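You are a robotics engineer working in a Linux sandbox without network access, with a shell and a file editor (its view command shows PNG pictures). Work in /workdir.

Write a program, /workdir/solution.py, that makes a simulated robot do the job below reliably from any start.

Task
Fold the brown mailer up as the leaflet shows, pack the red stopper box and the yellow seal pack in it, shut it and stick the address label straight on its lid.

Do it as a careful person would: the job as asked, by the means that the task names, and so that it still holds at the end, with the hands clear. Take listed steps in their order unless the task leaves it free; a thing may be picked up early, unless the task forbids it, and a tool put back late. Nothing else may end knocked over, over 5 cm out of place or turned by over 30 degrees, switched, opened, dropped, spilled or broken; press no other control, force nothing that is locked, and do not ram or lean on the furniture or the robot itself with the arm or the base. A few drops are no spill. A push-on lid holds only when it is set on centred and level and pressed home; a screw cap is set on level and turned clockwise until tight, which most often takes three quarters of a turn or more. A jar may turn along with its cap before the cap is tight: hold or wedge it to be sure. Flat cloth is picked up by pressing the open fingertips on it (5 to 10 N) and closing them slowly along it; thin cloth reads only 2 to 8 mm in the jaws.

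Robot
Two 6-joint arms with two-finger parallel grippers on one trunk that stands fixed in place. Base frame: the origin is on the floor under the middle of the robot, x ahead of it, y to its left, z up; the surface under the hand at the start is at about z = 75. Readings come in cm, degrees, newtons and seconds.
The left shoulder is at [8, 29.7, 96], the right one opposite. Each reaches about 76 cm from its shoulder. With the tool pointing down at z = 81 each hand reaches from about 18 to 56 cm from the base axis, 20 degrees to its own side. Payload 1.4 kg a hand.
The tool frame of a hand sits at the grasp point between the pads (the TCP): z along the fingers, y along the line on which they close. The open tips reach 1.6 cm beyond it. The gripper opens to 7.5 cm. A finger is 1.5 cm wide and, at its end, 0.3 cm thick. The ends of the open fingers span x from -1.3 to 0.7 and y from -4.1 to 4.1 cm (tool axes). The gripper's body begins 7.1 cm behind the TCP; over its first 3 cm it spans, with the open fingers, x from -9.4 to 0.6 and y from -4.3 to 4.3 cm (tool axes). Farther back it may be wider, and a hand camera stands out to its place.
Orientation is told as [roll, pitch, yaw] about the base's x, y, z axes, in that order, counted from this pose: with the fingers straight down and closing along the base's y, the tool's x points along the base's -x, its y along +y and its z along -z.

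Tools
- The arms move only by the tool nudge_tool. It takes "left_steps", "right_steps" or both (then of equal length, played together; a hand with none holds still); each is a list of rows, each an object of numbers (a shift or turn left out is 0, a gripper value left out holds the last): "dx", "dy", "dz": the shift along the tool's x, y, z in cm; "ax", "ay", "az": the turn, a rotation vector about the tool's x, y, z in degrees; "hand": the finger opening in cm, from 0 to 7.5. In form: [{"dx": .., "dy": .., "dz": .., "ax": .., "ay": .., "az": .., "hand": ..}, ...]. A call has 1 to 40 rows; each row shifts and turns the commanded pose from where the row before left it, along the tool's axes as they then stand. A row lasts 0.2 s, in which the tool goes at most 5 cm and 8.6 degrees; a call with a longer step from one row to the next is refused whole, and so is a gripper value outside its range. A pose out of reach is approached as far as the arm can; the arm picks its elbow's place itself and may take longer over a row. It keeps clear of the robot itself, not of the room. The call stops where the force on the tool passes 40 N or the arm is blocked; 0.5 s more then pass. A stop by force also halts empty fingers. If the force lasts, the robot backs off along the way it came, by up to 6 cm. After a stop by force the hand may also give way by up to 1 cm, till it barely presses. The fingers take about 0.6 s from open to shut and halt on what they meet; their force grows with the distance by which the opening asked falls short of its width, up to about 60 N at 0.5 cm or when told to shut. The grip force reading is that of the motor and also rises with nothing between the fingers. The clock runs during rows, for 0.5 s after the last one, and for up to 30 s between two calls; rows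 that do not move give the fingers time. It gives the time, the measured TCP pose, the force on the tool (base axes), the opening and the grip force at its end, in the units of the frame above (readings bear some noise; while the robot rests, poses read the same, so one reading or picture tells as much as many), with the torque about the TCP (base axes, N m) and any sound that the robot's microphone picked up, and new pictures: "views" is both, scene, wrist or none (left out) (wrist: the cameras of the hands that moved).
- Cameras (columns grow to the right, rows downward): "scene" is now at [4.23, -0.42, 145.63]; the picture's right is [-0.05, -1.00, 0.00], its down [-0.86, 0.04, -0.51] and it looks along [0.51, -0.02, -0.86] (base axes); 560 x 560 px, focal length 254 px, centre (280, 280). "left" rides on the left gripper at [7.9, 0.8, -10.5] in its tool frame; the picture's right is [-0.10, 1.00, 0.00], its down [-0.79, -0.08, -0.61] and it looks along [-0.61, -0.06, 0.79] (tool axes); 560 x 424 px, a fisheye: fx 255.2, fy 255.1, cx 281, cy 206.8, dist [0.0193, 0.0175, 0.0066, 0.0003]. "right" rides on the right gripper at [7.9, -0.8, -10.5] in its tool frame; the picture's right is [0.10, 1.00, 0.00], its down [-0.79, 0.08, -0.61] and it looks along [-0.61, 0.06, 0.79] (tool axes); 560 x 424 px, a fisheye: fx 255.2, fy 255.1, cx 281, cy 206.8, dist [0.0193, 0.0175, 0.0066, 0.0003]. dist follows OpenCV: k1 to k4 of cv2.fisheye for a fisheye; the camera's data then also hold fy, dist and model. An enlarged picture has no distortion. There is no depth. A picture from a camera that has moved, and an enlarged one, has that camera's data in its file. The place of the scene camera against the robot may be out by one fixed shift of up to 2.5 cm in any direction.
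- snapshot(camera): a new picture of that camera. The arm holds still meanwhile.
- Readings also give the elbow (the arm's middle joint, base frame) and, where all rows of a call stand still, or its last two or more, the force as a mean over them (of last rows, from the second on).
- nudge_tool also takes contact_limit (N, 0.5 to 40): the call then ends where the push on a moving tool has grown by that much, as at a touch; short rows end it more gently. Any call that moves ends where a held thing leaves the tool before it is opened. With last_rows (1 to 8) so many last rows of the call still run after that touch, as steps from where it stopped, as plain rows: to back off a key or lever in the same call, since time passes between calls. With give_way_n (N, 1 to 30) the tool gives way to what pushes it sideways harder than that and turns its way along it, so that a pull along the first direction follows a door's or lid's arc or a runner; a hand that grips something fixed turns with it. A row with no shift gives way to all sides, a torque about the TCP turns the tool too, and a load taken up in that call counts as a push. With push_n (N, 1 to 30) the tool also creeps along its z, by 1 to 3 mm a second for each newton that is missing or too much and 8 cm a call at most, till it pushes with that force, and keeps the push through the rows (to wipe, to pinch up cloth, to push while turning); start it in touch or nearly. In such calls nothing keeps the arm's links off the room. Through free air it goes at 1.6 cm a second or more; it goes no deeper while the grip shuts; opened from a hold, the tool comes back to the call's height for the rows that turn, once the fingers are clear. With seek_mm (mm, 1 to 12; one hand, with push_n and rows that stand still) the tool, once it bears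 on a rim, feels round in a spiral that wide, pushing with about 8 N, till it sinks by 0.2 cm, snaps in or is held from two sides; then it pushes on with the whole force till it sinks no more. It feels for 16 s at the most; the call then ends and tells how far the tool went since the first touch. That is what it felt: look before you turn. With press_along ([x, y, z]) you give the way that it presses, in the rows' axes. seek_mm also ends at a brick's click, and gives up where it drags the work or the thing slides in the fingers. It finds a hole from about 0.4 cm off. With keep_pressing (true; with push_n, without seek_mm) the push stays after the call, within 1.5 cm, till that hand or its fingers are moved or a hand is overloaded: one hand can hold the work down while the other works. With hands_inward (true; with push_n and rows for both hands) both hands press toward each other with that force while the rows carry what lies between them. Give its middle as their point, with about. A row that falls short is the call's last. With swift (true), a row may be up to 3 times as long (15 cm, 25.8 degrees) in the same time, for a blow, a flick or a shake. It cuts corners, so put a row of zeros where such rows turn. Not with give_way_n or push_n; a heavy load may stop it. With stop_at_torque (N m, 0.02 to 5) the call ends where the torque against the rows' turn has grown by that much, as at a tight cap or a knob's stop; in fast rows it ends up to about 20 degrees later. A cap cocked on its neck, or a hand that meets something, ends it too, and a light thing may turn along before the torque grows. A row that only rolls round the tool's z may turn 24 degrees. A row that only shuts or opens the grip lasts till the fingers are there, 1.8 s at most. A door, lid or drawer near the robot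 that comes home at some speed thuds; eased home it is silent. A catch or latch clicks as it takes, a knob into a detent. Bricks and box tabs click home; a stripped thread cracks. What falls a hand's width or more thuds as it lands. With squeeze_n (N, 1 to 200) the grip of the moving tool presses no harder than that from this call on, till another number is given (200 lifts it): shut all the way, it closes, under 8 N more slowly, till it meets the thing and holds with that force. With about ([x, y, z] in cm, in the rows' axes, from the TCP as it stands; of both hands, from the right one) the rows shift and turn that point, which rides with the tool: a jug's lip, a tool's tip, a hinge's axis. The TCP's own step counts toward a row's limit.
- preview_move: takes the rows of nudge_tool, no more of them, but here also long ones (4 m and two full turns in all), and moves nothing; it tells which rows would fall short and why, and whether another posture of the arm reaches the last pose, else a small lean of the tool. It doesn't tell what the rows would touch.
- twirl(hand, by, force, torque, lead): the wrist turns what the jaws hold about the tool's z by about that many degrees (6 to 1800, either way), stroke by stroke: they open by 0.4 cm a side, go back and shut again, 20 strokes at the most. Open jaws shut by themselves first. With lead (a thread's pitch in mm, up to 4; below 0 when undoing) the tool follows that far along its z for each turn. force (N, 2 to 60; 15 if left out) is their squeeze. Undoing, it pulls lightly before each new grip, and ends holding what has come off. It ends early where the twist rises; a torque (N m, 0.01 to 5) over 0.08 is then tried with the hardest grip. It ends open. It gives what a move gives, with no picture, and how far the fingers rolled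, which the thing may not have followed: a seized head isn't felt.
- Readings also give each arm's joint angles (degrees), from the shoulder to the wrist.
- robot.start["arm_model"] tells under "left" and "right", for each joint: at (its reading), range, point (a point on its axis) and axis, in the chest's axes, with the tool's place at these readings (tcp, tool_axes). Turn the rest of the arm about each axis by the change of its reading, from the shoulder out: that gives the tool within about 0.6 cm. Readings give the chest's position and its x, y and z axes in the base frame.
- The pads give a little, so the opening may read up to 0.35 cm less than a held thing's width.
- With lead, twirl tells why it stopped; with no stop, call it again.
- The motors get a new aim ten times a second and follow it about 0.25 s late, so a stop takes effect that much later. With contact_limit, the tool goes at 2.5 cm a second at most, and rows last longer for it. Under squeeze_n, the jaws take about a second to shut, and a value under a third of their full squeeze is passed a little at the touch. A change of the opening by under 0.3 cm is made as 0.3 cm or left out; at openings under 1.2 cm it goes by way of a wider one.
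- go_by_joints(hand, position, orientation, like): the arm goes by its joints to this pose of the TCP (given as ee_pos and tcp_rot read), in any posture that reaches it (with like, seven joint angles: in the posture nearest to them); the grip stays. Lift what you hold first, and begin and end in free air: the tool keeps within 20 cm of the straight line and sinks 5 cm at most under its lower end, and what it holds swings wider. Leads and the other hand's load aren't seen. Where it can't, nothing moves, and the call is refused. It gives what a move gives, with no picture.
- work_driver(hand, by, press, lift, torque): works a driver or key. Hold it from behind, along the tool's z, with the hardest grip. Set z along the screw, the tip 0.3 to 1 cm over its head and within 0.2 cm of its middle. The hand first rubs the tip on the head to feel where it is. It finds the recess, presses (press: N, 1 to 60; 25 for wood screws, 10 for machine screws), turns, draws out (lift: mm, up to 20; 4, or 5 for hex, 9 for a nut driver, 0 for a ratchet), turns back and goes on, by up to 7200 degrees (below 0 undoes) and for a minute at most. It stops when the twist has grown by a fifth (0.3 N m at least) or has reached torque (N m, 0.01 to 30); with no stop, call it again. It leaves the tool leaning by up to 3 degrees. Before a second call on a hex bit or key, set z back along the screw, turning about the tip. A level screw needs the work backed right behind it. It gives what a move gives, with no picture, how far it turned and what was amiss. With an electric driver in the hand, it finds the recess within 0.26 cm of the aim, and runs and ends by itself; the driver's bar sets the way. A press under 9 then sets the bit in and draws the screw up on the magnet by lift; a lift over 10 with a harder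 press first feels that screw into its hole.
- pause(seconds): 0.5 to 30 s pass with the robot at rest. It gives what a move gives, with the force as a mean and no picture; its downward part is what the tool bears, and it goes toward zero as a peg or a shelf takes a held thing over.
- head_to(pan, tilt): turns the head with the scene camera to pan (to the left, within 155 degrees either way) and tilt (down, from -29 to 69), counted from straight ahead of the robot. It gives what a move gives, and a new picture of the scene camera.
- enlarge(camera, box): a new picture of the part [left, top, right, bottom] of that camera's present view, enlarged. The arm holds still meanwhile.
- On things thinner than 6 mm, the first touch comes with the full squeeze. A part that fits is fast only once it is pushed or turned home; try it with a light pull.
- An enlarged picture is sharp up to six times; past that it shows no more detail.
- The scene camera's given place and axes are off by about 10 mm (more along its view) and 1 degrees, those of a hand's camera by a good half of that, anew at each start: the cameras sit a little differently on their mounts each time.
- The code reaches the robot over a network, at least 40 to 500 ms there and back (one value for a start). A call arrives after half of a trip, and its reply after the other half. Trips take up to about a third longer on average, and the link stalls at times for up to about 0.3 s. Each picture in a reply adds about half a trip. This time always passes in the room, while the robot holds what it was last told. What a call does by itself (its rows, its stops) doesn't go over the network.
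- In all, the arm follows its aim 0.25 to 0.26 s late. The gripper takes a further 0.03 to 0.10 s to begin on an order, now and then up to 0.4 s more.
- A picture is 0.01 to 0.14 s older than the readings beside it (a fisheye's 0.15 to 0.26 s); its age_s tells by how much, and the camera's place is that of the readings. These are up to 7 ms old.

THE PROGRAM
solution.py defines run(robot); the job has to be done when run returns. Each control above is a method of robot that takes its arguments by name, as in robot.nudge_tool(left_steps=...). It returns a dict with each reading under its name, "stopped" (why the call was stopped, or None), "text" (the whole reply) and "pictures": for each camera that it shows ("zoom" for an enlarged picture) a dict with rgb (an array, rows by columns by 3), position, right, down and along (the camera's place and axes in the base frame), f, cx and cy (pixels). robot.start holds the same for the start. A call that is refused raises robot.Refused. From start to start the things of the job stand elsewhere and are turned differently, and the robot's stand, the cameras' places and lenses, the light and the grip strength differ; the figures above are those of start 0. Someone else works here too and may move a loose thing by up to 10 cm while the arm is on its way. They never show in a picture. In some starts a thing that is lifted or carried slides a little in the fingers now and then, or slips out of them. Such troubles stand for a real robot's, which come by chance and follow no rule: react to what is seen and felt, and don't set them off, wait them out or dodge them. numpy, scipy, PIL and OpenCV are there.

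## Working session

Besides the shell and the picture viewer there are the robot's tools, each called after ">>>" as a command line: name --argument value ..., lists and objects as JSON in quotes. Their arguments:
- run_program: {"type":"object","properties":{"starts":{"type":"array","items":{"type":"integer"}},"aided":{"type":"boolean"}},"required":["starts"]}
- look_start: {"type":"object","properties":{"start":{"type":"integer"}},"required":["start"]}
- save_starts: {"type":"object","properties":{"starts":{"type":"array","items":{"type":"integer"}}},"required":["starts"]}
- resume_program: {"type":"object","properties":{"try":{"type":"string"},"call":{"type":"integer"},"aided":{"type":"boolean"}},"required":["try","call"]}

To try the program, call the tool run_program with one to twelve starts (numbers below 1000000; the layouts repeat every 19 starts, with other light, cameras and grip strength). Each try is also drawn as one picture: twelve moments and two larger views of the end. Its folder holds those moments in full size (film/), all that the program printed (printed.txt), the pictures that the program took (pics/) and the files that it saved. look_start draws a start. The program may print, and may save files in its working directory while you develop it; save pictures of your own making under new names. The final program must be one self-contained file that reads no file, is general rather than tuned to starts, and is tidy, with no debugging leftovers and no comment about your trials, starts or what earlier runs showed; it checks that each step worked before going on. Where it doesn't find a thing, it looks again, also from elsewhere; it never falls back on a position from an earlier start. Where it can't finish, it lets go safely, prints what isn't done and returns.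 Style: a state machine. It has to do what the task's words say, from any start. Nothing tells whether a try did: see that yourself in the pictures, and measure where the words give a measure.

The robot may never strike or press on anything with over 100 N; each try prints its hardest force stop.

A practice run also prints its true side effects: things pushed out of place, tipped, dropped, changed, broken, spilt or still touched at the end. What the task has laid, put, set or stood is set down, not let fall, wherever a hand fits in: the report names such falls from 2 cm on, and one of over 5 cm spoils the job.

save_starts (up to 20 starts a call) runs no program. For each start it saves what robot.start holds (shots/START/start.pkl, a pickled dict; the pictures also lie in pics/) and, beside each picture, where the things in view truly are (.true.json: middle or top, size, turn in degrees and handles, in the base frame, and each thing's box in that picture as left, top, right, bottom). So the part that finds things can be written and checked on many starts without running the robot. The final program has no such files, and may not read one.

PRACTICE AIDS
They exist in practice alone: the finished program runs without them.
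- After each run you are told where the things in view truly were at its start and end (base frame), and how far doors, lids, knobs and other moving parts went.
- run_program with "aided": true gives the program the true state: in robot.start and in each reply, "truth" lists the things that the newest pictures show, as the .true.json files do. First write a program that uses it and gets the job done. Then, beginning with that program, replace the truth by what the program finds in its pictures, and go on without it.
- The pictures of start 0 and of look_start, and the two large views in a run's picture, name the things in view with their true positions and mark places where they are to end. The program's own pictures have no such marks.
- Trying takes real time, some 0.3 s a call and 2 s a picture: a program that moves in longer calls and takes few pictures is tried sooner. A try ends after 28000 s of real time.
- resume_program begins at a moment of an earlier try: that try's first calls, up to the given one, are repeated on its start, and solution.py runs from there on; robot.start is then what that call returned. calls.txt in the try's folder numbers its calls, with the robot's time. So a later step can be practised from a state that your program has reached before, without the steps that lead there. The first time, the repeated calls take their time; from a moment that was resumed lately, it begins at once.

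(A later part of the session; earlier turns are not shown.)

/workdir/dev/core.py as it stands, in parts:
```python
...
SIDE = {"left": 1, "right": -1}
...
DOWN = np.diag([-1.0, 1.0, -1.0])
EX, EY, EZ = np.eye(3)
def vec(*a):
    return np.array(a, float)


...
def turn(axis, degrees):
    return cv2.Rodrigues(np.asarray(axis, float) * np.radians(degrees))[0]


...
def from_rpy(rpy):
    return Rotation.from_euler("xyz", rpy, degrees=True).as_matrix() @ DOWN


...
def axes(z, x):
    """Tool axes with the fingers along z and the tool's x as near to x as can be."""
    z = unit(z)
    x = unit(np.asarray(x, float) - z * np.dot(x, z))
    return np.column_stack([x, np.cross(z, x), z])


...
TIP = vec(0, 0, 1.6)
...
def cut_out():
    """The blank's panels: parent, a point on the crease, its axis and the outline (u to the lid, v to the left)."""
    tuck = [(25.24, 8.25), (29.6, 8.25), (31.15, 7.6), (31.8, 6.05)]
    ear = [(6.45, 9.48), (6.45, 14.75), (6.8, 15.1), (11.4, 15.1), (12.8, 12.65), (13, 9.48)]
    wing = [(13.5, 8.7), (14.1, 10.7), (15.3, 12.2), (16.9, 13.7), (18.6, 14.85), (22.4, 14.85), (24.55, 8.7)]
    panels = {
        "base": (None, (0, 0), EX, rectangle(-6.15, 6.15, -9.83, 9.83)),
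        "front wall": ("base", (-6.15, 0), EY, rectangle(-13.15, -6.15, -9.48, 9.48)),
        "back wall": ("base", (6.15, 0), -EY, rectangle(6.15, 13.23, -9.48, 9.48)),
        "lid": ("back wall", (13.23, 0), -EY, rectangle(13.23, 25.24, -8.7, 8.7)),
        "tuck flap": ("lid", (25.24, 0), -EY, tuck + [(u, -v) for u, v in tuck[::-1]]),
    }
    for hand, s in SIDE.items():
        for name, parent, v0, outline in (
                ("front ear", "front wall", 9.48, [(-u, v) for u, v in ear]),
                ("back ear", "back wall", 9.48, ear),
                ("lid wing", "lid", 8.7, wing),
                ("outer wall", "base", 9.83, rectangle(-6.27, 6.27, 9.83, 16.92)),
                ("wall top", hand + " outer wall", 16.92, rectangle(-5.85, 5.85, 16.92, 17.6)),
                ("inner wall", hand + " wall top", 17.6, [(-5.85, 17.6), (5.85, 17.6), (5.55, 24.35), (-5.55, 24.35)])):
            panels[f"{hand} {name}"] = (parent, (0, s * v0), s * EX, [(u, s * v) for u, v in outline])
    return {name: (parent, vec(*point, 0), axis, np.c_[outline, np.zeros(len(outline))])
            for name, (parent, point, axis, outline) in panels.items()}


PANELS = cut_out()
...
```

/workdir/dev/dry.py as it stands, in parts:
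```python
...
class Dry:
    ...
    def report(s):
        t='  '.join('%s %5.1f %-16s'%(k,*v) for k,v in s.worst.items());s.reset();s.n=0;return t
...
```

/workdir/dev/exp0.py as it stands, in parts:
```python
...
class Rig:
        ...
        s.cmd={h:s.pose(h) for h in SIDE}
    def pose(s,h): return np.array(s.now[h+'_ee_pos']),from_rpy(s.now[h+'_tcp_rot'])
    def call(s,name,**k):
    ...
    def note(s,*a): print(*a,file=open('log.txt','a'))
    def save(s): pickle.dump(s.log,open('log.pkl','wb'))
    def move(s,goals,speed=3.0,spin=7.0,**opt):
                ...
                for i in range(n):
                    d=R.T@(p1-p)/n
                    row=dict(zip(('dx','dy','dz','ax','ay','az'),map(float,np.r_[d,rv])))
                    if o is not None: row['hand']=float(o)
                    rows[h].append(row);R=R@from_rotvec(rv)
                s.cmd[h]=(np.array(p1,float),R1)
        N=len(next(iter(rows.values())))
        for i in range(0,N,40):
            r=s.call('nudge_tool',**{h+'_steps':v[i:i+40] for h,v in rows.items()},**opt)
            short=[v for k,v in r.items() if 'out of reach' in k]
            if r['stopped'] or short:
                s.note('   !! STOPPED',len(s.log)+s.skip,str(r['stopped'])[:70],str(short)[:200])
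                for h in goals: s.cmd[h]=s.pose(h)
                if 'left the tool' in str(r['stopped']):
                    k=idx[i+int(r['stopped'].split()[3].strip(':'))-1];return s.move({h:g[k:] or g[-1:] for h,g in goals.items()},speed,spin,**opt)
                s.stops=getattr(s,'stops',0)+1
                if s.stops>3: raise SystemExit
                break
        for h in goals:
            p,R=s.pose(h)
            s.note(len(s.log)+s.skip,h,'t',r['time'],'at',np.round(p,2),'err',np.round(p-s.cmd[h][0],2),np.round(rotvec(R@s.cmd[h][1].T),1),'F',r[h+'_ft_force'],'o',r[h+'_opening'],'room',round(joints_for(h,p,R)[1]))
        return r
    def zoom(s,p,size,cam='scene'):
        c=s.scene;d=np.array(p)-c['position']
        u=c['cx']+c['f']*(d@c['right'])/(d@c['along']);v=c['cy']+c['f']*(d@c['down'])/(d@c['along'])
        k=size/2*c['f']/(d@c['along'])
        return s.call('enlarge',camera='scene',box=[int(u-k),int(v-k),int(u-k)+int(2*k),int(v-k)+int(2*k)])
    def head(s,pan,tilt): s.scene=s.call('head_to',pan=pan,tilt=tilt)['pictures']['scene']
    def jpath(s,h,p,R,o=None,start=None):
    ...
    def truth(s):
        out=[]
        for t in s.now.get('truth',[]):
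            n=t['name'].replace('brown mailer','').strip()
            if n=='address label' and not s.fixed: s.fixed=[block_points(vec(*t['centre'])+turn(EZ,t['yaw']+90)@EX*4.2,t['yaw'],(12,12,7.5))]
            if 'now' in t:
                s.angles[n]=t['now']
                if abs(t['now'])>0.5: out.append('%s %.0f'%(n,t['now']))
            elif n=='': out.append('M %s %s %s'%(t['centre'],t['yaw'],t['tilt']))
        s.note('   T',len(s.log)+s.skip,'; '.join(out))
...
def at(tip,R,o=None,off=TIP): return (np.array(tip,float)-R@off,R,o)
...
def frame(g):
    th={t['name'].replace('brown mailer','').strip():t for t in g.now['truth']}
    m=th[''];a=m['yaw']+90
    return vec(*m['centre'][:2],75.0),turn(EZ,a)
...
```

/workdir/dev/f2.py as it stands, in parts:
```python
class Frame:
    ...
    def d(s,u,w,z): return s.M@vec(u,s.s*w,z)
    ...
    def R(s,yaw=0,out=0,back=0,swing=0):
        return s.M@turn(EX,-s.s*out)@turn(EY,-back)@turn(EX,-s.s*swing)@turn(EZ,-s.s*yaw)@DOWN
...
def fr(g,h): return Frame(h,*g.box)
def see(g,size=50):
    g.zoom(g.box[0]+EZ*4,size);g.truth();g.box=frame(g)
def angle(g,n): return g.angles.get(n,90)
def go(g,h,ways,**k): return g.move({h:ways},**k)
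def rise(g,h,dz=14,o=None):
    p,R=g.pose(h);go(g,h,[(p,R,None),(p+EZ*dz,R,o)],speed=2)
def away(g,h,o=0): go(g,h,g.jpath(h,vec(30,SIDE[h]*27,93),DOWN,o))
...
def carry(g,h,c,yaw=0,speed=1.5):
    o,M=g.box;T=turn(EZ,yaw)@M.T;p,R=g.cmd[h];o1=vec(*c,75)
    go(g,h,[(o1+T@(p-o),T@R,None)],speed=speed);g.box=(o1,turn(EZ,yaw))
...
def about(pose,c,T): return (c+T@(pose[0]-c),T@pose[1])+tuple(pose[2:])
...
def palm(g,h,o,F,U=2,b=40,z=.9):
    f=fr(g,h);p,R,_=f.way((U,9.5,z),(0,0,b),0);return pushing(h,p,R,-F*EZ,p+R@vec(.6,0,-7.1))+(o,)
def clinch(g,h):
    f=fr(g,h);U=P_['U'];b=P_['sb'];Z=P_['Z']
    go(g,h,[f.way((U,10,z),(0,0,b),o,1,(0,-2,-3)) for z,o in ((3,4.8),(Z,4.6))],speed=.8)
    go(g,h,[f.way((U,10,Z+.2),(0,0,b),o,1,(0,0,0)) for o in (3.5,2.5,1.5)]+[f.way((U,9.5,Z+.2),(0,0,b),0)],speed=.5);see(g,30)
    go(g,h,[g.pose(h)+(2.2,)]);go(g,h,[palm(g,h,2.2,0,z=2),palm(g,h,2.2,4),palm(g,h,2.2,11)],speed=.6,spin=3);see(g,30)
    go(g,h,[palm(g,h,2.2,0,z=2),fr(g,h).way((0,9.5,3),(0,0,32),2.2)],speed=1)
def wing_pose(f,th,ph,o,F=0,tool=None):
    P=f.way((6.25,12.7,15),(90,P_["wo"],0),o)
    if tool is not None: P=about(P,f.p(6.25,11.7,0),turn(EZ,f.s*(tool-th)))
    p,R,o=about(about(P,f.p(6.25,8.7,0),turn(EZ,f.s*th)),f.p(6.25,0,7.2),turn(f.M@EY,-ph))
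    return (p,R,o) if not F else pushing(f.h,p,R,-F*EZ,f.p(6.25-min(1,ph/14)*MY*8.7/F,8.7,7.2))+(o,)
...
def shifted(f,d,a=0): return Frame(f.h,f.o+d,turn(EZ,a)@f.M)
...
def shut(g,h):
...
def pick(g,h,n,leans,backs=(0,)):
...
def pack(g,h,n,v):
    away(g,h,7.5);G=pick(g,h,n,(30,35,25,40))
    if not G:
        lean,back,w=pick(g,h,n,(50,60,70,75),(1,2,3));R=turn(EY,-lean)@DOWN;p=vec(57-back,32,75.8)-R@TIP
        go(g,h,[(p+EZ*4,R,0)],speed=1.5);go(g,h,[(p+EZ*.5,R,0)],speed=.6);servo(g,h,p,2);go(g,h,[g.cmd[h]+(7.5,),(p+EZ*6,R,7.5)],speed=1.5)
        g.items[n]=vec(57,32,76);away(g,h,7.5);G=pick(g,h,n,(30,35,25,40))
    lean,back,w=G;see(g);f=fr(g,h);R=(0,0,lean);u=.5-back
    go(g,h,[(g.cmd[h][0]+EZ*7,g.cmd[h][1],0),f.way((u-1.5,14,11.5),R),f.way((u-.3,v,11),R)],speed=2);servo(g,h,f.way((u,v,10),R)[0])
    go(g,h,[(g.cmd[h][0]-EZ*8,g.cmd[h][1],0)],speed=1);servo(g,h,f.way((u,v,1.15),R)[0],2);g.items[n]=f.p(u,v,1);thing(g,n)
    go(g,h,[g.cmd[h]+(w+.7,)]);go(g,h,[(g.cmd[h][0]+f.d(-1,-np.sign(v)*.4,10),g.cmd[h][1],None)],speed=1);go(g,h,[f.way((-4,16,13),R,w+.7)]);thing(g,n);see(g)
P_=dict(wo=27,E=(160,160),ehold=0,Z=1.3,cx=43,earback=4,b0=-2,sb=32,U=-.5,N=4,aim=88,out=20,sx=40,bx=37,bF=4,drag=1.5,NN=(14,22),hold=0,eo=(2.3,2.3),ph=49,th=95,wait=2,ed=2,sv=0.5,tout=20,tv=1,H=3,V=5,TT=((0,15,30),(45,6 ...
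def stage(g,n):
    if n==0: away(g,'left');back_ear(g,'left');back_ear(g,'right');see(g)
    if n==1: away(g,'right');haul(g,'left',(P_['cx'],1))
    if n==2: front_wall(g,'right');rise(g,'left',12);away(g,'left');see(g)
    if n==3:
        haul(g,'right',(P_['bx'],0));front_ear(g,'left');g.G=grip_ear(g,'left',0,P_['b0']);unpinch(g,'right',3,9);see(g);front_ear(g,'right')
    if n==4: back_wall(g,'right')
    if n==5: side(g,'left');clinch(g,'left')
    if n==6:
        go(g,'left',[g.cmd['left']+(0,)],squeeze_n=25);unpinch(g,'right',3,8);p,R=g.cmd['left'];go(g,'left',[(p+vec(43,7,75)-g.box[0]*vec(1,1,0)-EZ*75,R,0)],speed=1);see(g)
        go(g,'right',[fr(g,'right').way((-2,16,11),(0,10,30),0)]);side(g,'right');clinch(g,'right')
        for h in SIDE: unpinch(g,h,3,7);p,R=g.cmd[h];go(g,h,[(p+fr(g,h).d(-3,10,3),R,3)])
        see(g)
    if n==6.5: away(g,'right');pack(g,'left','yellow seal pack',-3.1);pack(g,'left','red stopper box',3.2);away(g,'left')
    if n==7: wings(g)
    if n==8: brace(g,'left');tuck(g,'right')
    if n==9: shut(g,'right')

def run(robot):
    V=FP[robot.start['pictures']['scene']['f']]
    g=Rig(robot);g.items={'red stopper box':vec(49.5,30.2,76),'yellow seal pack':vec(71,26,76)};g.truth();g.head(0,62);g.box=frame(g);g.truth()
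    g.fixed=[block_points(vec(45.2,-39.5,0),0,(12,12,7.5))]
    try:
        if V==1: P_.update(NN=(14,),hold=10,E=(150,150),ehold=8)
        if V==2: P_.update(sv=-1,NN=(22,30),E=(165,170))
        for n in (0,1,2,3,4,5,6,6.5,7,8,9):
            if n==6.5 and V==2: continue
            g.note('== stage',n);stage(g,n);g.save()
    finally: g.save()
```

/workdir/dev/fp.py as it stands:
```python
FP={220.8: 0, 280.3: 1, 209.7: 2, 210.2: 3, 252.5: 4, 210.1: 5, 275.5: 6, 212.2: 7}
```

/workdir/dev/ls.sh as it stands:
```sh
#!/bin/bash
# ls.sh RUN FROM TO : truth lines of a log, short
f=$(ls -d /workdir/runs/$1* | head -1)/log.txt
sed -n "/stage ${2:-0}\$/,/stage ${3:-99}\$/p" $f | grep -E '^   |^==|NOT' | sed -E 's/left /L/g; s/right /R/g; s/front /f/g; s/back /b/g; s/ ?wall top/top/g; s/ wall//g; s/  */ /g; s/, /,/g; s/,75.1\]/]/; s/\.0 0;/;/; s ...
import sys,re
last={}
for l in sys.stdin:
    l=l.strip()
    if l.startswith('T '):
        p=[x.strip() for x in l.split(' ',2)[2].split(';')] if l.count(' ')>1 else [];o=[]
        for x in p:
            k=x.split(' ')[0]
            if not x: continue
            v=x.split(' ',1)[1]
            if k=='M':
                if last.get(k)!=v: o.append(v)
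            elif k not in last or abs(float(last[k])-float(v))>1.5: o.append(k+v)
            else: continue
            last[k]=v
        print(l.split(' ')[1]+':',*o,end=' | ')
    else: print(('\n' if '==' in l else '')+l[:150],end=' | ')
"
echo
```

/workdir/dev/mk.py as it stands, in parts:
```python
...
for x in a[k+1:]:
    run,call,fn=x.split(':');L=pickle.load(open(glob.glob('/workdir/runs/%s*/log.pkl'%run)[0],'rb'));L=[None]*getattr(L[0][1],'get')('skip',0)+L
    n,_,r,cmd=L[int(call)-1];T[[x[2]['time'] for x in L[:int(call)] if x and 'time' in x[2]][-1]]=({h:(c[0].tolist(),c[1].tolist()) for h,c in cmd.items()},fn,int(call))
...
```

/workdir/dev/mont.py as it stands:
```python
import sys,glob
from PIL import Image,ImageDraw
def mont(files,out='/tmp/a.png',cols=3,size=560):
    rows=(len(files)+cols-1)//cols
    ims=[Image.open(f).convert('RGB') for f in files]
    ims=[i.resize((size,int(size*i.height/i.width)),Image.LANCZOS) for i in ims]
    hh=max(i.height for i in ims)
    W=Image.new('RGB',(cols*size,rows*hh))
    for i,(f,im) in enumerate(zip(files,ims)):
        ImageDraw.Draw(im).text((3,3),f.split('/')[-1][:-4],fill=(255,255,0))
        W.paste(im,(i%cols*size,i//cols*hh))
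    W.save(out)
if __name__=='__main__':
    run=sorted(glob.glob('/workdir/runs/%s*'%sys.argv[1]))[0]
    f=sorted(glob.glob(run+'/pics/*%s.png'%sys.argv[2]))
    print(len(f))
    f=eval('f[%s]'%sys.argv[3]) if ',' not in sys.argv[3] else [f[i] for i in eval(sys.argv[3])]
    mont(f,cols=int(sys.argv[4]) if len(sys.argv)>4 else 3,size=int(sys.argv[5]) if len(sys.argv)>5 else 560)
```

```bash
cd /workdir/dev; python - <<'E'
import glob,pickle
from core import *
np.set_printoptions(precision=2,suppress=True,linewidth=200)
def show(run,calls,h):
    L=pickle.load(open(glob.glob('/workdir/runs/%s*/log.pkl'%run)[0],'rb'));L=[(0,{},{},0)]*L[0][1].get('skip',0)+L
    print(run,h)
    for i in calls:
        n,k,r,cmd=L[i-1]
        for j in list(range(i,min(len(L),i+3)))+list(range(i-1,0,-1)):
            T={t['name'].replace('brown mailer','').strip():t for t in L[j-1][2].get('truth',[])}
            if '' in T and L[j-1][0]=='enlarge': break
        if n!='nudge_tool': continue
        m=T[''];o,M=vec(*m['centre'][:2],75),turn(EZ,m['yaw']+90)
        p=np.array(r[h+'_ee_pos']);R=from_rpy(r[h+'_tcp_rot']);z=M.T@R[:,2];y=M.T@R[:,1]
        print(' ',i,'tip',M.T@(p+R@TIP-o),'palm',M.T@(p+R@vec(.6,0,-7.1)-o),'lean %.0f side %.0f yaw %.0f'%(np.degrees(np.arctan2(z[0],-z[2])),np.degrees(np.arcsin(y[2])),np.degrees(np.arcsin(-y[0]))),'F',r[h+'_ft_force'],'o',r[h+'_opening'],[round(T.get(h+' '+x,{}).get('now',-1)) for x in ('outer wall','wall top','inner wall')],r.get('heard',''))
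show('027_start9',range(96,105),'left');show('027_start28',range(100,109),'left');show('027_start47',range(96,105),'left')
show('027_start9',range(115,124),'right');show('027_start28',range(119,128),'right')
show('026_start28',range(97,180),'left') if 0 else 0
E
grep -n "palm\|click\|above\|free" ../runs/026_start28/log.txt | cut -c1-150
```

```text
027_start9 left
  96 tip [0.72 6.64 5.63] palm [-4.12  8.87 12.54] lean 31 side -13 yaw -7 F [1.1, 1.2, 1.8] o 5.38 [90, 100, 15] 
  98 tip [0.21 6.85 2.25] palm [-5.12  7.14  9.15] lean 34 side -2 yaw 0 F [0.9, 1.1, 3.3] o 4.52 [90, 71, 110] 
  99 tip [0.46 8.79 2.2 ] palm [-4.9   8.99  9.08] lean 34 side -3 yaw 2 F [3.6, -3.4, 0.2] o 0.86 [90, 71, 110] 
  101 tip [0.31 8.79 2.25] palm [-5.01  9.02  9.15] lean 34 side -4 yaw 2 F [-0.3, -1.2, -0.6] o 2.16 [90, 70, 109] 
  102 tip [1.91 9.26 2.03] palm [-4.16  9.41  8.28] lean 40 side -1 yaw -1 F [-4.5, 1.6, 21.6] o 2.18 [90, 70, 109] 
  104 tip [0.1  8.95 2.95] palm [-5.05  9.13  9.98] lean 32 side -1 yaw -0 F [0.5, -1.6, -2.0] o 2.18 [90, 70, 109] 
027_start28 left
  100 tip [0.64 6.53 5.4 ] palm [-4.24  8.59 12.33] lean 31 side -12 yaw -6 F [-3.8, 4.1, 3.5] o 5.4 [90, 100, 17] 
  102 tip [0.07 6.93 1.97] palm [-5.22  7.11  8.91] lean 33 side -2 yaw 1 F [0.3, 0.5, 3.7] o 4.52 [90, 74, 106] 
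  103 tip [0.22 8.77 1.87] palm [-5.1   8.87  8.78] lean 34 side -3 yaw 3 F [0.1, 0.1, 0.5] o 0.86 [90, 74, 106] 
  105 tip [0.16 8.87 1.87] palm [-5.1   8.93  8.83] lean 33 side -3 yaw 3 F [-0.4, 0.7, -0.9] o 2.16 [90, 92, 87] 
  106 tip [1.93 9.18 1.77] palm [-4.12  9.29  8.05] lean 40 side -1 yaw -0 F [-3.7, 0.6, 18.7] o 2.18 [90, 92, 87] click, click
  108 tip [-0.01  9.12  2.83] palm [-5.16  9.24  9.86] lean 32 side -1 yaw -0 F [0.3, -0.3, -1.7] o 2.16 [90, 92, 87] 
027_start47 left
  96 tip [0.2  6.56 5.54] palm [-4.71  8.54 12.48] lean 31 side -12 yaw -5 F [-2.7, 2.3, 2.3] o 5.38 [90, 100, 15] 
  98 tip [-0.13  6.9   2.05] palm [-5.4  7.1  9. ] lean 33 side -2 yaw 1 F [-0.1, 0.5, 3.4] o 4.51 [90, 69, 111] 
  99 tip [0.14 8.77 2.05] palm [-5.19  8.83  8.95] lean 34 side -3 yaw 3 F [2.5, -1.8, -0.7] o 0.87 [90, 69, 111] 
  101 tip [0.09 8.78 2.01] palm [-5.23  8.85  8.92] lean 34 side -3 yaw 3 F [0.1, 0.3, -0.6] o 2.16 [90, 70, 107] 
  102 tip [1.67 9.15 1.97] palm [-4.35  9.27  8.27] lean 40 side -0 yaw -1 F [-4.3, 2.5, 20.1] o 2.18 [90, 70, 107] 
  104 tip [0.17 8.92 3.04] palm [-5.02  9.13 10.05] lean 33 side -1 yaw -1 F [0.4, -0.5, -0.4] o 2.16 [90, 70, 107] 
027_start9 right
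  115 tip [-0.78 -7.41  5.61] palm [-5.85 -8.67 12.6 ] lean 32 side 10 yaw 0 F [-3.1, -8.4, 5.3] o 5.4 [90, 79, 30] 
  117 tip [-0.38 -7.92  2.05] palm [-5.52 -8.    9.09] lean 32 side 0 yaw 0 F [-0.3, -0.7, 3.7] o 4.56 [90, 68, 112] 
  118 tip [-0.17 -9.81  1.82] palm [-5.39 -9.79  8.8 ] lean 33 side -0 yaw -0 F [1.0, 0.3, 2.1] o 0.84 [90, 68, 112] 
  120 tip [-0.34 -9.31  1.91] palm [-5.56 -9.28  8.89] lean 33 side 0 yaw -1 F [0.0, 1.2, -0.3] o 2.24 [89, 81, 88] 
  121 tip [ 1.31 -9.38  1.48] palm [-4.65 -9.31  7.84] lean 39 side -0 yaw -0 F [-6.1, -2.5, 14.6] o 2.18 [89, 81, 88] 
  123 tip [ 0.1  -9.76  2.67] palm [-5.07 -9.72  9.69] lean 32 side -0 yaw -0 F [0.8, 0.9, -1.8] o 2.18 [89, 81, 88] 
027_start28 right
  119 tip [-0.77 -7.45  5.45] palm [-5.86 -8.66 12.43] lean 32 side 10 yaw 0 F [-3.8, -7.1, 4.0] o 5.4 [90, 99, 10] 
  121 tip [-0.4  -7.95  2.05] palm [-5.55 -7.95  9.08] lean 32 side 0 yaw 0 F [0.0, -2.3, 6.2] o 4.58 [90, 69, 111] 
  122 tip [-0.25 -9.73  1.94] palm [-5.44 -9.63  8.95] lean 33 side -1 yaw -0 F [0.8, -0.5, 2.0] o 0.84 [90, 69, 111] 
  124 tip [-0.42 -9.81  1.87] palm [-5.58 -9.65  8.89] lean 32 side -1 yaw -1 F [1.9, 3.0, -0.2] o 2.24 [90, 70, 109] 
  125 tip [ 1.9  -9.56  1.64] palm [-4.15 -9.53  7.92] lean 40 side -0 yaw 0 F [-2.5, -1.8, 17.7] o 2.26 [90, 70, 109] 
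  127 tip [-0.25 -9.63  2.7 ] palm [-5.38 -9.59  9.76] lean 32 side -1 yaw 0 F [-0.2, 0.2, -0.3] o 2.24 [90, 70, 109] 
4:   T 61 free [('outer wall', 89.7), ('wall top', 76.4), ('inner wall', 102.9), ('back ear', 89.6)] 88.7 o 2.16
5:   !! 62 heard click, click
7:   T 63 above [('outer wall', 89.7), ('wall top', 80.5), ('inner wall', 98.8), ('back ear', 89.5)] 88.7 o 2.16
9:   T 65 palm 4 [('outer wall', 90.4), ('wall top', 86.1), ('inner wall', 93.5), ('back ear', 90.1)] 88.7 o 2.18
11:   T 67 palm 10 [('outer wall', 90.4), ('wall top', 93.0), ('inner wall', 87.4), ('back ear', 90.0)] 88.7 o 2.18
13:   T 69 palm 18 [('outer wall', 90.3), ('wall top', 93.0), ('inner wall', 87.3), ('back ear', 90.0)] 88.7 o 2.18
45:   T 101 free [('outer wall', 89.7), ('wall top', 78.0), ('inner wall', 101.3), ('back ear', 89.6)] 88.7 o 2.24
47:   T 103 above [('outer wall', 89.7), ('wall top', 78.5), ('inner wall', 100.8), ('back ear', 89.6)] 88.7 o 2.24
48:   !! 104 heard click, click
50:   T 105 palm 4 [('outer wall', 90.4), ('wall top', 80.8), ('inner wall', 98.6), ('back ear', 90.0)] 88.7 o 2.24
52:   T 107 palm 10 [('outer wall', 90.4), ('wall top', 88.9), ('inner wall', 90.5), ('back ear', 90.0)] 88.7 o 2.24
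54:   T 109 palm 18 [('outer wall', 90.3), ('wall top', 89.8), ('inner wall', 89.6), ('back ear', 90.0)] 88.8 o 2.24
```

```bash
cd /workdir/dev; ls ../runs/027_start9/pics | sed -n 60,90p | tr '\n' ' '; python - <<'E'
import glob
from mont import mont
F=[]
for r,c in (('9',(97,100,103,116,119,122)),('28',(101,104,107,120,123,126))):
    import pickle
    L=pickle.load(open('/workdir/runs/027_start%s/log.pkl'%r,'rb'))
    from PIL import Image
    for i in c:
        f='/tmp/m_%s_%d.png'%(r,i);Image.fromarray(L[i-1][2]['pictures']['zoom']['rgb']).save(f);F.append(f)
mont(F,cols=6,size=330)
E
```

```text
099_zoom.png 103_zoom.json 103_zoom.png 110_zoom.json 110_zoom.png 112_zoom.json 112_zoom.png 114_zoom.json 114_zoom.png 120_zoom.json 120_zoom.png 122_zoom.json 122_zoom.png 126_zoom.json 126_zoom.png 129_zoom.json 129_zoom.png 135_zoom.json 135_zoom.png 142_zoom.json 142_zoom.png 144_zoom.json 144_zoom.png 148_zoom.json 148_zoom.png 151_zoom.json 151_zoom.png 158_zoom.json 158_zoom.png 161_zoom.json 161_zoom.png 
```

View /tmp/a.png

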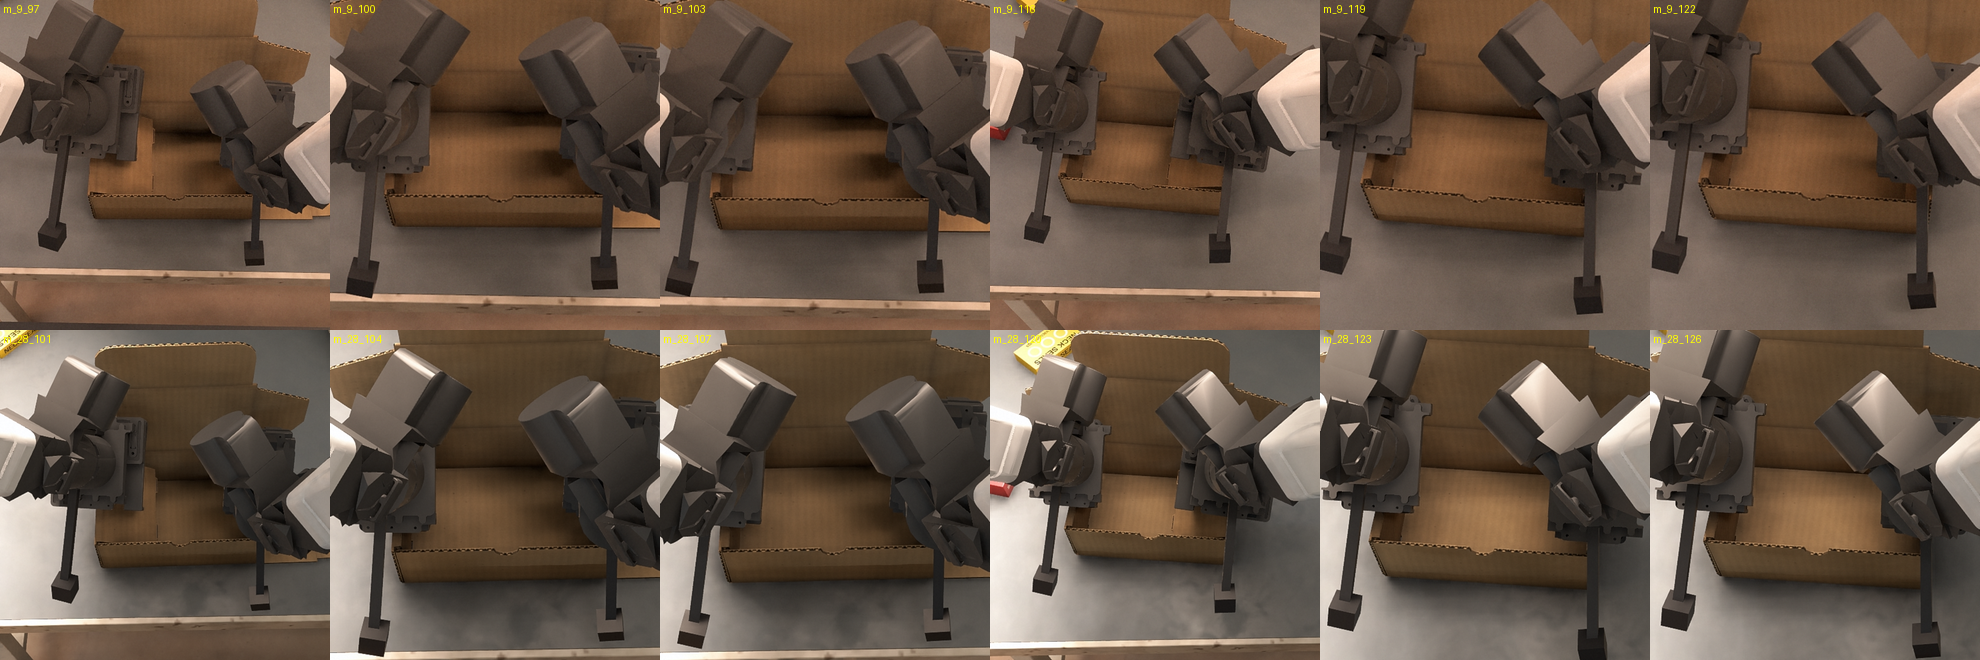

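```bash
cd /workdir/dev; cat > tabs.py <<'E'
import glob,pickle,sys
from core import *
def tab(a,b,c):
    A=np.radians(np.cumsum([a,b,c]));L=vec(7.09,.68,7.15);return 9.83+L@np.cos(A),.125+L@np.sin(A)
def show(run,h,lo=0,hi=999):
    L=pickle.load(open(glob.glob('/workdir/runs/%s*/log.pkl'%run)[0],'rb'));L=[(0,{},{},0)]*L[0][1].get('skip',0)+L;last=None;out=[]
    for i,(n,k,r,cmd) in enumerate(L,1):
        if r.get('heard') and n!='enlarge' and lo<=i<=hi: out.append('%d CLICK'%i)
        if n!='enlarge' or not lo<=i<=hi: continue
        T={t['name'].replace('brown mailer','').strip():t for t in r.get('truth',[])}
        a=[T.get(h+' '+x,{}).get('now') for x in ('outer wall','wall top','inner wall')]
        if None in a or sum(a)<240: continue
        if last and np.abs(np.array(a)-last).max()<.3: continue
        last=a;e=[T.get(h+' '+x,{}).get('now',0) for x in ('front ear','back ear')]
        out.append('%d o%.2f %.1f/%.1f/%.1f v%.2f z%.2f e%.0f/%.0f'%(i,r.get(h+'_opening',L[i-2][2].get(h+'_opening',0)),*a,*tab(*a),*e))
    print(run,h,' | '.join(out))
if __name__=='__main__':
    for r in sys.argv[1:]:
        for h in SIDE: show(r,h)
E
python tabs.py 027_start9 027_start28 027_start47 026_start28 025_start28 024_start28 024_start47| cut -c1-900
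```

```text
027_start9 left 100 o0.86 90.0/70.6/109.5 v9.20 z0.29 e90/90 | 103 o2.18 90.0/69.7/109.0 v9.03 z0.30 e90/90 | 108 o0.86 90.2/70.7/109.4 v9.20 z0.29 e90/90 | 116 o0.86 90.3/71.6/108.5 v9.20 z0.28 e90/90 | 122 o0.86 90.3/70.7/109.4 v9.20 z0.29 e90/90
027_start9 right 119 o0.84 90.0/68.3/111.7 v9.20 z0.32 e90/90 | 122 o2.18 89.2/80.6/88.3 v7.79 z0.34 e90/90 | 128 o3.00 88.4/64.6/89.0 v6.07 z1.21 e89/89 | 131 o0.84 90.0/67.6/112.3 v9.19 z0.32 e90/90 | 146 o0.84 90.1/66.9/113.0 v9.19 z0.33 e90/90 | 152 o0.84 90.1/66.6/113.3 v9.19 z0.33 e90/90
027_start28 left 104 o0.86 90.0/74.4/105.8 v9.20 z0.25 e90/90 | 106 CLICK | 107 o2.18 90.3/92.2/87.2 v9.08 z0.04 e90/90 | 112 o0.88 90.1/90.0/90.4 v9.20 z0.06 e90/90 | 132 o3.00 89.6/89.0/90.4 v9.07 z0.08 e90/90 | 223 o0.00 89.6/91.5/87.9 v9.07 z0.05 e90/90 | 229 o0.00 89.5/96.1/83.3 v9.08 z-0.00 e0/90
027_start28 right 106 CLICK | 123 o0.84 90.0/69.3/110.8 v9.21 z0.31 e90/90 | 126 o2.26 90.0/69.6/109.3 v9.06 z0.30 e90/90
027_start47 left 100 o0.87 90.1/68.8/111.2 v9.20 z0.31 e90/90 | 103 o2.18 89.8/70.2/107.2 v8.87 z0.31 e90/90 | 108 o0.87 90.2/69.2/110.8 v9.19 z0.30 e90/90 | 116 o0.90 90.3/70.5/109.6 v9.20 z0.29 e90/90 | 122 o0.87 90.3/69.6/110.4 v9.19 z0.30 e90/90
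027_start47 right 119 o0.90 90.0/68.8/111.2 v9.20 z0.31 e90/90 | 122 o2.21 89.1/80.1/88.5 v7.75 z0.36 e90/89 | 128 o3.02 88.4/65.7/87.1 v5.97 z1.24 e89/89
026_start28 left 58 o0.96 89.9/72.3/107.8 v9.19 z0.27 e0/90 | 61 o2.16 89.7/76.4/102.9 v9.08 z0.23 e0/90 | 62 CLICK | 63 o2.16 89.7/80.5/98.8 v9.07 z0.18 e0/90 | 65 o2.18 90.4/86.1/93.5 v9.10 z0.11 e0/90 | 67 o2.18 90.4/93.0/87.4 v9.20 z0.03 e0/90 | 71 o1.92 90.4/93.8/86.6 v9.20 z0.02 e0/90 | 73 o2.24 89.9/93.8/86.4 v9.18 z0.02 e0/90 | 75 o2.22 89.6/93.0/86.4 v9.08 z0.04 e0/90 | 80 o0.90 90.3/92.0/88.4 v9.20 z0.04 e0/90 | 86 o0.88 90.3/91.5/88.9 v9.20 z0.04 e1/90 | 94 o0.90 90.3/91.2/89.3 v9.21 z0.05 e1/90 | 104 CLICK | 120 o0.00 89.6/89.9/89.5 v9.07 z0.07 e1/90
026_start28 right 62 CLICK | 92 o1.86 88.9/77.6/89.3 v7.55 z0.44 e1/90 | 94 o1.70 90.3/72.4/99.7 v8.20 z0.33 e1/90 | 96 o1.44 90.2/70.1/104.5 v8.52 z0.32 e1/90 | 98 o0.92 89.9/74.6/105.6 v9.20 z0.25 e1/90 | 101 o2.24 89.7/78.0/101.3 v9.08 z0.21 e1/90 | 103 o2.24 89.7/78.5/100.8 v9.08 z0.21 e1/90 | 104 CLICK | 105 o2.24 90.4/80.8/98.6 v9.08 z0.17 e1/90 | 107 o2.24 90.4/88.9/90.5 v9.08 z0.07 e1/90 | 109 o2.24 90.3/89.8/89.6 v9.08 z0.06 e1/90 | 111 o1.50 90.4/91.3/89.0 v9.19 z0.05 e1/90 | 113 o2.20 89.8/91.2/88.2 v9.08 z0.05 e1/90Traceback (most recent call last):
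  File "/workdir/dev/tabs.py", line 19, in <module>
    for h in SIDE: show(r,h)
                   ~~~~^^^^^
  File "/workdir/dev/tabs.py", line 6, in show
    L=pickle.load(open(glob.glob('/workdir/runs/%s*/log.pkl'%run)[0],'rb'));L=[(0,{},{},0)]*L[0][1].get('skip',0)+L;last=None;out=[]
                       ~~~~~~~~~~~~~~~~~~~~~~~~~~~~~~~~~~~~~~~~~~^^^
IndexError: list index out of range
```

```bash
cd /workdir/dev; python tabs.py 024_start28 024_start47 | cut -c1-700; python - <<'E'
import glob,pickle
for run in ('024_start28','024_start47','026_start28'):
    L=pickle.load(open(glob.glob('/workdir/runs/%s*/log.pkl'%run)[0],'rb'));sk=L[0][1].get('skip',0)
    print(run,[(i+1+sk,k.get('squeeze_n'),[x[0] for x in k if 'steps' in x],r['left_opening'],r['left_grasp_force'],r['right_opening'],r['right_grasp_force']) for i,(n,k,r,c) in enumerate(L) if n=='nudge_tool' and k.get('squeeze_n',200)<100])
E
sed -n 112,124p f1.py
```

```text
024_start28 left 51 o4.54 90.3/99.9/50.0 v5.57 z0.89 e0/90 | 53 o0.86 90.0/68.4/111.7 v9.21 z0.32 e0/90 | 55 o0.96 89.9/71.8/108.3 v9.20 z0.28 e0/90 | 62 o0.86 90.0/72.7/107.5 v9.21 z0.27 e1/90 | 73 o3.96 89.9/72.8/106.4 v9.08 z0.27 e0/90
024_start28 right 
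024_start47 left 
024_start47 right 
024_start28 [(48, 40, ['l'], 5.4, 1.4, 0.2, 59.8), (52, 60, ['l'], 0.86, 58.9, 0.2, 60.0), (54, 4, ['l'], 0.96, 7.0, 0.2, 59.4), (56, 30, ['l'], 0.9, 26.4, 0.2, 59.5), (63, 40, ['r'], 0.86, 28.1, 5.4, 0.1), (67, 60, ['r'], 0.86, 28.9, 0.0, 46.3), (69, 4, ['r'], 0.86, 28.5, 0.0, 46.1)]
024_start47 [(48, 40, ['l'], 5.4, 0.1, 0.22, 60.3), (54, 4, ['l'], 0.0, 43.9, 0.22, 59.8), (56, 30, ['l'], 0.0, 43.6, 0.22, 59.6), (63, 40, ['r'], 0.0, 43.8, 5.4, 0.1), (69, 4, ['r'], 0.0, 43.9, 0.0, 45.9)]
026_start28 [(70, 5, ['l'], 1.92, 7.8, 0.2, 60.3), (78, 20, ['l'], 0.9, 25.9, 3.0, 0.1), (87, 40, ['r'], 0.9, 26.1, 5.4, 1.1), (110, 5, ['r'], 0.9, 26.3, 1.5, 6.8)]
    f=fr(g,h);k=OTHER[h];U=P_['U'];b=P_['sb'];keep=g.cmd[k]+(None,)
    go(g,h,g.jpath(h,*f.way((U,27,8),(0,40,15),0)))
    go(g,k,[tip_up(g,k,12)],speed=.5,spin=3)
    go(g,h,[f.way((U,26,2.5),(0,40,15),0),f.way((U,22.4,3),(0,40,15),0)],speed=1.5)
    go(g,k,[keep],speed=.5,spin=3);see(g,60);f=fr(g,h);f.o=f.o+f.d(0,P_['ew'],P_['ez'])
    W=[f.way((U,w,z),(0,t,b),o,-1,(0,-fw,fz)) for w,z,t,o,fw,fz in ((19.7,7.4,42,2,.7,.7),(15.8,10.5,45,5,1.3,0),(12,11.3,45,6.7,1.5,-.5),(8.7,11,45,6.7,1.7,-1))]
    W+=[f.way((U,10,z),(0,t,b),o,1,(0,-P_['N'],-2)) for z,t,o in ((5.2,45,6.7),(5,27,6.1),(4.4,8,5.4))]
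    go(g,h,W,speed=1,squeeze_n=40);see(g,40)
def clinch(g,h):
    f=fr(g,h);U=P_['U'];b=P_['sb'];f.o=f.o+f.d(0,P_['ew'],P_['ez']);Z=P_['Z']
    def look(): g.zoom(f.p(0,6,3),26);g.truth();g.note('   T o',g.now[h+'_opening'])
    go(g,h,[f.way((U,10,z),(0,0,b),o,1,(0,-2,-3)) for z,o in ((3,4.8),(Z,4.6))],speed=.8);look()
    go(g,h,[f.way((U,10,Z+.2),(0,0,b),o,1,(0,0,0)) for o in (3.5,2.5,1.5)]+[f.way((U,9.5,Z+.2),(0,0,b),0)],speed=.5,squeeze_n=P_['sq']);look()
```

```bash
cd /workdir/dev
python - <<'E'
s=open('f2.py').read()
a=s.index("def clinch(g,h):");b=s.index("def wing_pose")
s=s[:a]+'''def clinch(g,h):
    f=fr(g,h);U=P_['U'];b=P_['sb'];Z=P_['Z'];B=P_['cb'];U2=P_['cu']
    go(g,h,[f.way((u,10,z),(0,0,l),o,1,(0,-2,-3)) for u,z,l,o in ((U,3,b,4.8),(U2,Z,B,4.6))],speed=.8,spin=3)
    go(g,h,[f.way((U2,10,Z+.2),(0,0,B),o,1,(0,0,0)) for o in (3.5,2.5,1.5)]+[f.way((U2,9.5,Z+.2),(0,0,B),0)],speed=.5);see(g,30)
    for i in range(3):
        g.heard=None;f=fr(g,h);go(g,h,[g.cmd[h]+(0,)],squeeze_n=P_['sq']);see(g,30)
        go(g,h,[palm(g,h,0,F,U2,B,P_['pz']) for F in (4,P_['pF'])],speed=.4);see(g,30)
        if g.heard: break
        P=g.cmd[h]+(0,);go(g,h,[about(P,f.p(0,9.5,7.5),turn(f.M@EX,a)) for a in (4,-4,0)],speed=.5,spin=2);see(g,30)
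        if g.heard: break
        go(g,h,[g.pose(h)+(0,)],squeeze_n=200);see(g,30)
    go(g,h,[g.cmd[h]+(2.2,)],squeeze_n=200);see(g,30)
    go(g,h,[palm(g,h,2.2,0,U2,B,2.5),fr(g,h).way((0,9.5,3),(0,0,32),2.2)],speed=1);see(g,30)
    if abs(angle(g,h+' wall top')-90)>12: raise SystemExit
'''+s[b:]
s=s.replace("Z=1.3,cx","Z=1.7,cb=38,cu=1.5,sq=5,pz=1.2,pF=12,cx")
s=s.replace("go(g,h,[(g.cmd[h][0]+EZ*7,g.cmd[h][1],0),f.way((u-1.5,14,11.5),R),f.way((u-.3,v,11),R)],speed=2);servo","go(g,h,[(g.cmd[h][0]+EZ*5,g.cmd[h][1],0),f.way((u-1,27,11.5),R),f.way((u-3,22,11.5),R),f.way((u-3,v,11.5),R),f.way((u,v,10),R)],speed=2);servo")
s=s.replace("away(g,h,7.5);G=pick(g,h,n,(30,35,25,40))\n    if","away(g,h,7.5);g.zoom(g.items[n],26);G=pick(g,h,n,(30,35,25,40))\n    if").replace("u=.5-back","u=.4-back")
a=s.index("P_=dict(")
s=s[:a]+'''def label(g,az,p):
    h='right';go(g,h,g.jpath(h,vec(20,-50,97),DOWN,4.5));g.head(-35,55);g.items['address label']=vec(41,-40,82.5);t=thing(g,'address label');L=vec(*t['centre']);d=turn(EZ,t['yaw']+90)@EX
    def look(at,size=22):
        g.zoom(at,size);g.note('   label',[(x['centre'],x['yaw'],x['tilt']) for x in g.now['truth'] if 'label' in x['name']])
    z=turn(EZ,az)@d;lat=np.cross(EZ,z);R=turn(lat,p)@axes(z,lat);off=1.2*az/30;tip=L-d*2.95-np.cross(EZ,d)*off
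    go(g,h,g.jpath(h,*at(tip-z*3+EZ*7,R,4.5))+[at(tip-z*3,R,4.5)]);go(g,h,[at(tip,R,4.5)],speed=1,views='wrist');look(L)
    go(g,h,[at(tip,R,0)],squeeze_n=15,views='wrist');look(L)
    go(g,h,[at(tip+EZ*2-d,R,0)],speed=.5);go(g,h,[at(tip+EZ*8-d*2,R,0)],speed=1,views='wrist');look(L+EZ*5)
    inhand=R.T@turn(lat,p)@np.c_[d,np.cross(EZ,d),EZ];g.head(0,62);see(g);o,M=g.box;o=o+EZ*7.25
    def way(q,far,lift,op=0):
        B=M@turn(EY,q);return at(o+M@vec(4.25-far,-1.75-off,.25+lift),B@inhand.T,op)
    go(g,h,g.jpath(h,*way(35,5.9,12))+[way(35,5.9,6)],views='wrist');look(o+EZ*4,26)
    go(g,h,[way(35,5.9,4.1)],speed=.5);look(o,26);go(g,h,[way(35,6.7,2.5),way(35,7.1,1)],speed=.5,views='wrist');look(o,26)
    k='left';f=shifted(fr(g,k),EZ*7.25);R=(70,35,5);go(g,k,g.jpath(k,*f.way((2,-.5,6),R))+[f.way((2,-.5,1.5),R)]);go(g,k,[f.way((2,-.5,.25),R,F=(0,0,-6))],speed=.6);look(o,26)
    go(g,h,[way(35,7.1,1.3,1.3)]);go(g,h,[way(35,10,1.3,1.3)],speed=.5);go(g,h,[way(35,11,8,1.3)],views='wrist');look(o,26);see(g)
    rise(g,'left',8);away(g,h);away(g,'left');look(o,26);see(g,26)
'''+s[a:]
s=s.replace("    if n==9: shut(g,'right')","    if n==9: shut(g,'right')\n    if n==10: label(g,35,20)")
a=s.index("        if V==1: P_.update");b=s.index("            g.note('== stage',n)")
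s=s[:a]+'''        P_.update(NN=(20,))
        if V==1: P_.update(sq=8,pF=16)
        if V==2: P_.update(sv=-1,sq=3)
        if V==3: P_.update(Z=2.3,sq=12,pF=20)
        for n in (0,1,2,3,4,5,6,6.5,7,8,9,10):
            if n==6.5 and V>=2: continue
'''+s[b:]
s=s.replace("p+vec(43,7,75)-g.box[0]*vec(1,1,0)-EZ*75,R,0)],speed=1);see(g)","p+vec(44,7,75)-g.box[0]*vec(1,1,0)-EZ*75,R,0)],speed=1);see(g);carry(g,'left',(43.5,7),2);see(g)")
open('f2.py','w').write(s)
E
python - <<'E'
import sys
sys.argv=['x']
from dry import *
exec(open('exp0.py').read());exec(open('f2.py').read());Rig.note=lambda s,*a:print(*a) if 'NOT' in str(a[0]) or 'route' in str(a[0]) else None
S=Dry((43,7),0);g=Rig(S);g.head(0,65);g.box=frame(g);S.g=g;g.items={}
g.angles={n:90 for n in PANELS}
thing=lambda g,n:dict(centre=[41,-39.5,82.5],yaw=-91)
for az,p in ((35,20),(30,15),(30,30)):
    label(g,az,p);print(S.report())
for n in (5,6): stage(g,n);print(S.report())
E
cat core.py exp0.py fp.py f2.py > ../solution.py; python -c "import ast;ast.parse(open('/workdir/solution.py').read());print('ok')"
```

```text
reach   4.2 r q5@14           body   2.1 r cam-deck@2      arms   1.3 w2-f1@12        
reach   2.3 r q5@14           body   1.5 r cam-deck@2      arms   1.1 w2-f1@12        
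reach   2.3 r q5@14           body   3.8 r cam-deck@2      arms   1.1 w2-f1@12        
reach  23.9 r q3@4            body   6.2 r cam-upper@4     arms  31.3 link-b1@6       
reach   5.7 r q3@2            body   6.0 r cam-upper@2     arms   4.9 b2-b1@11        
ok
```

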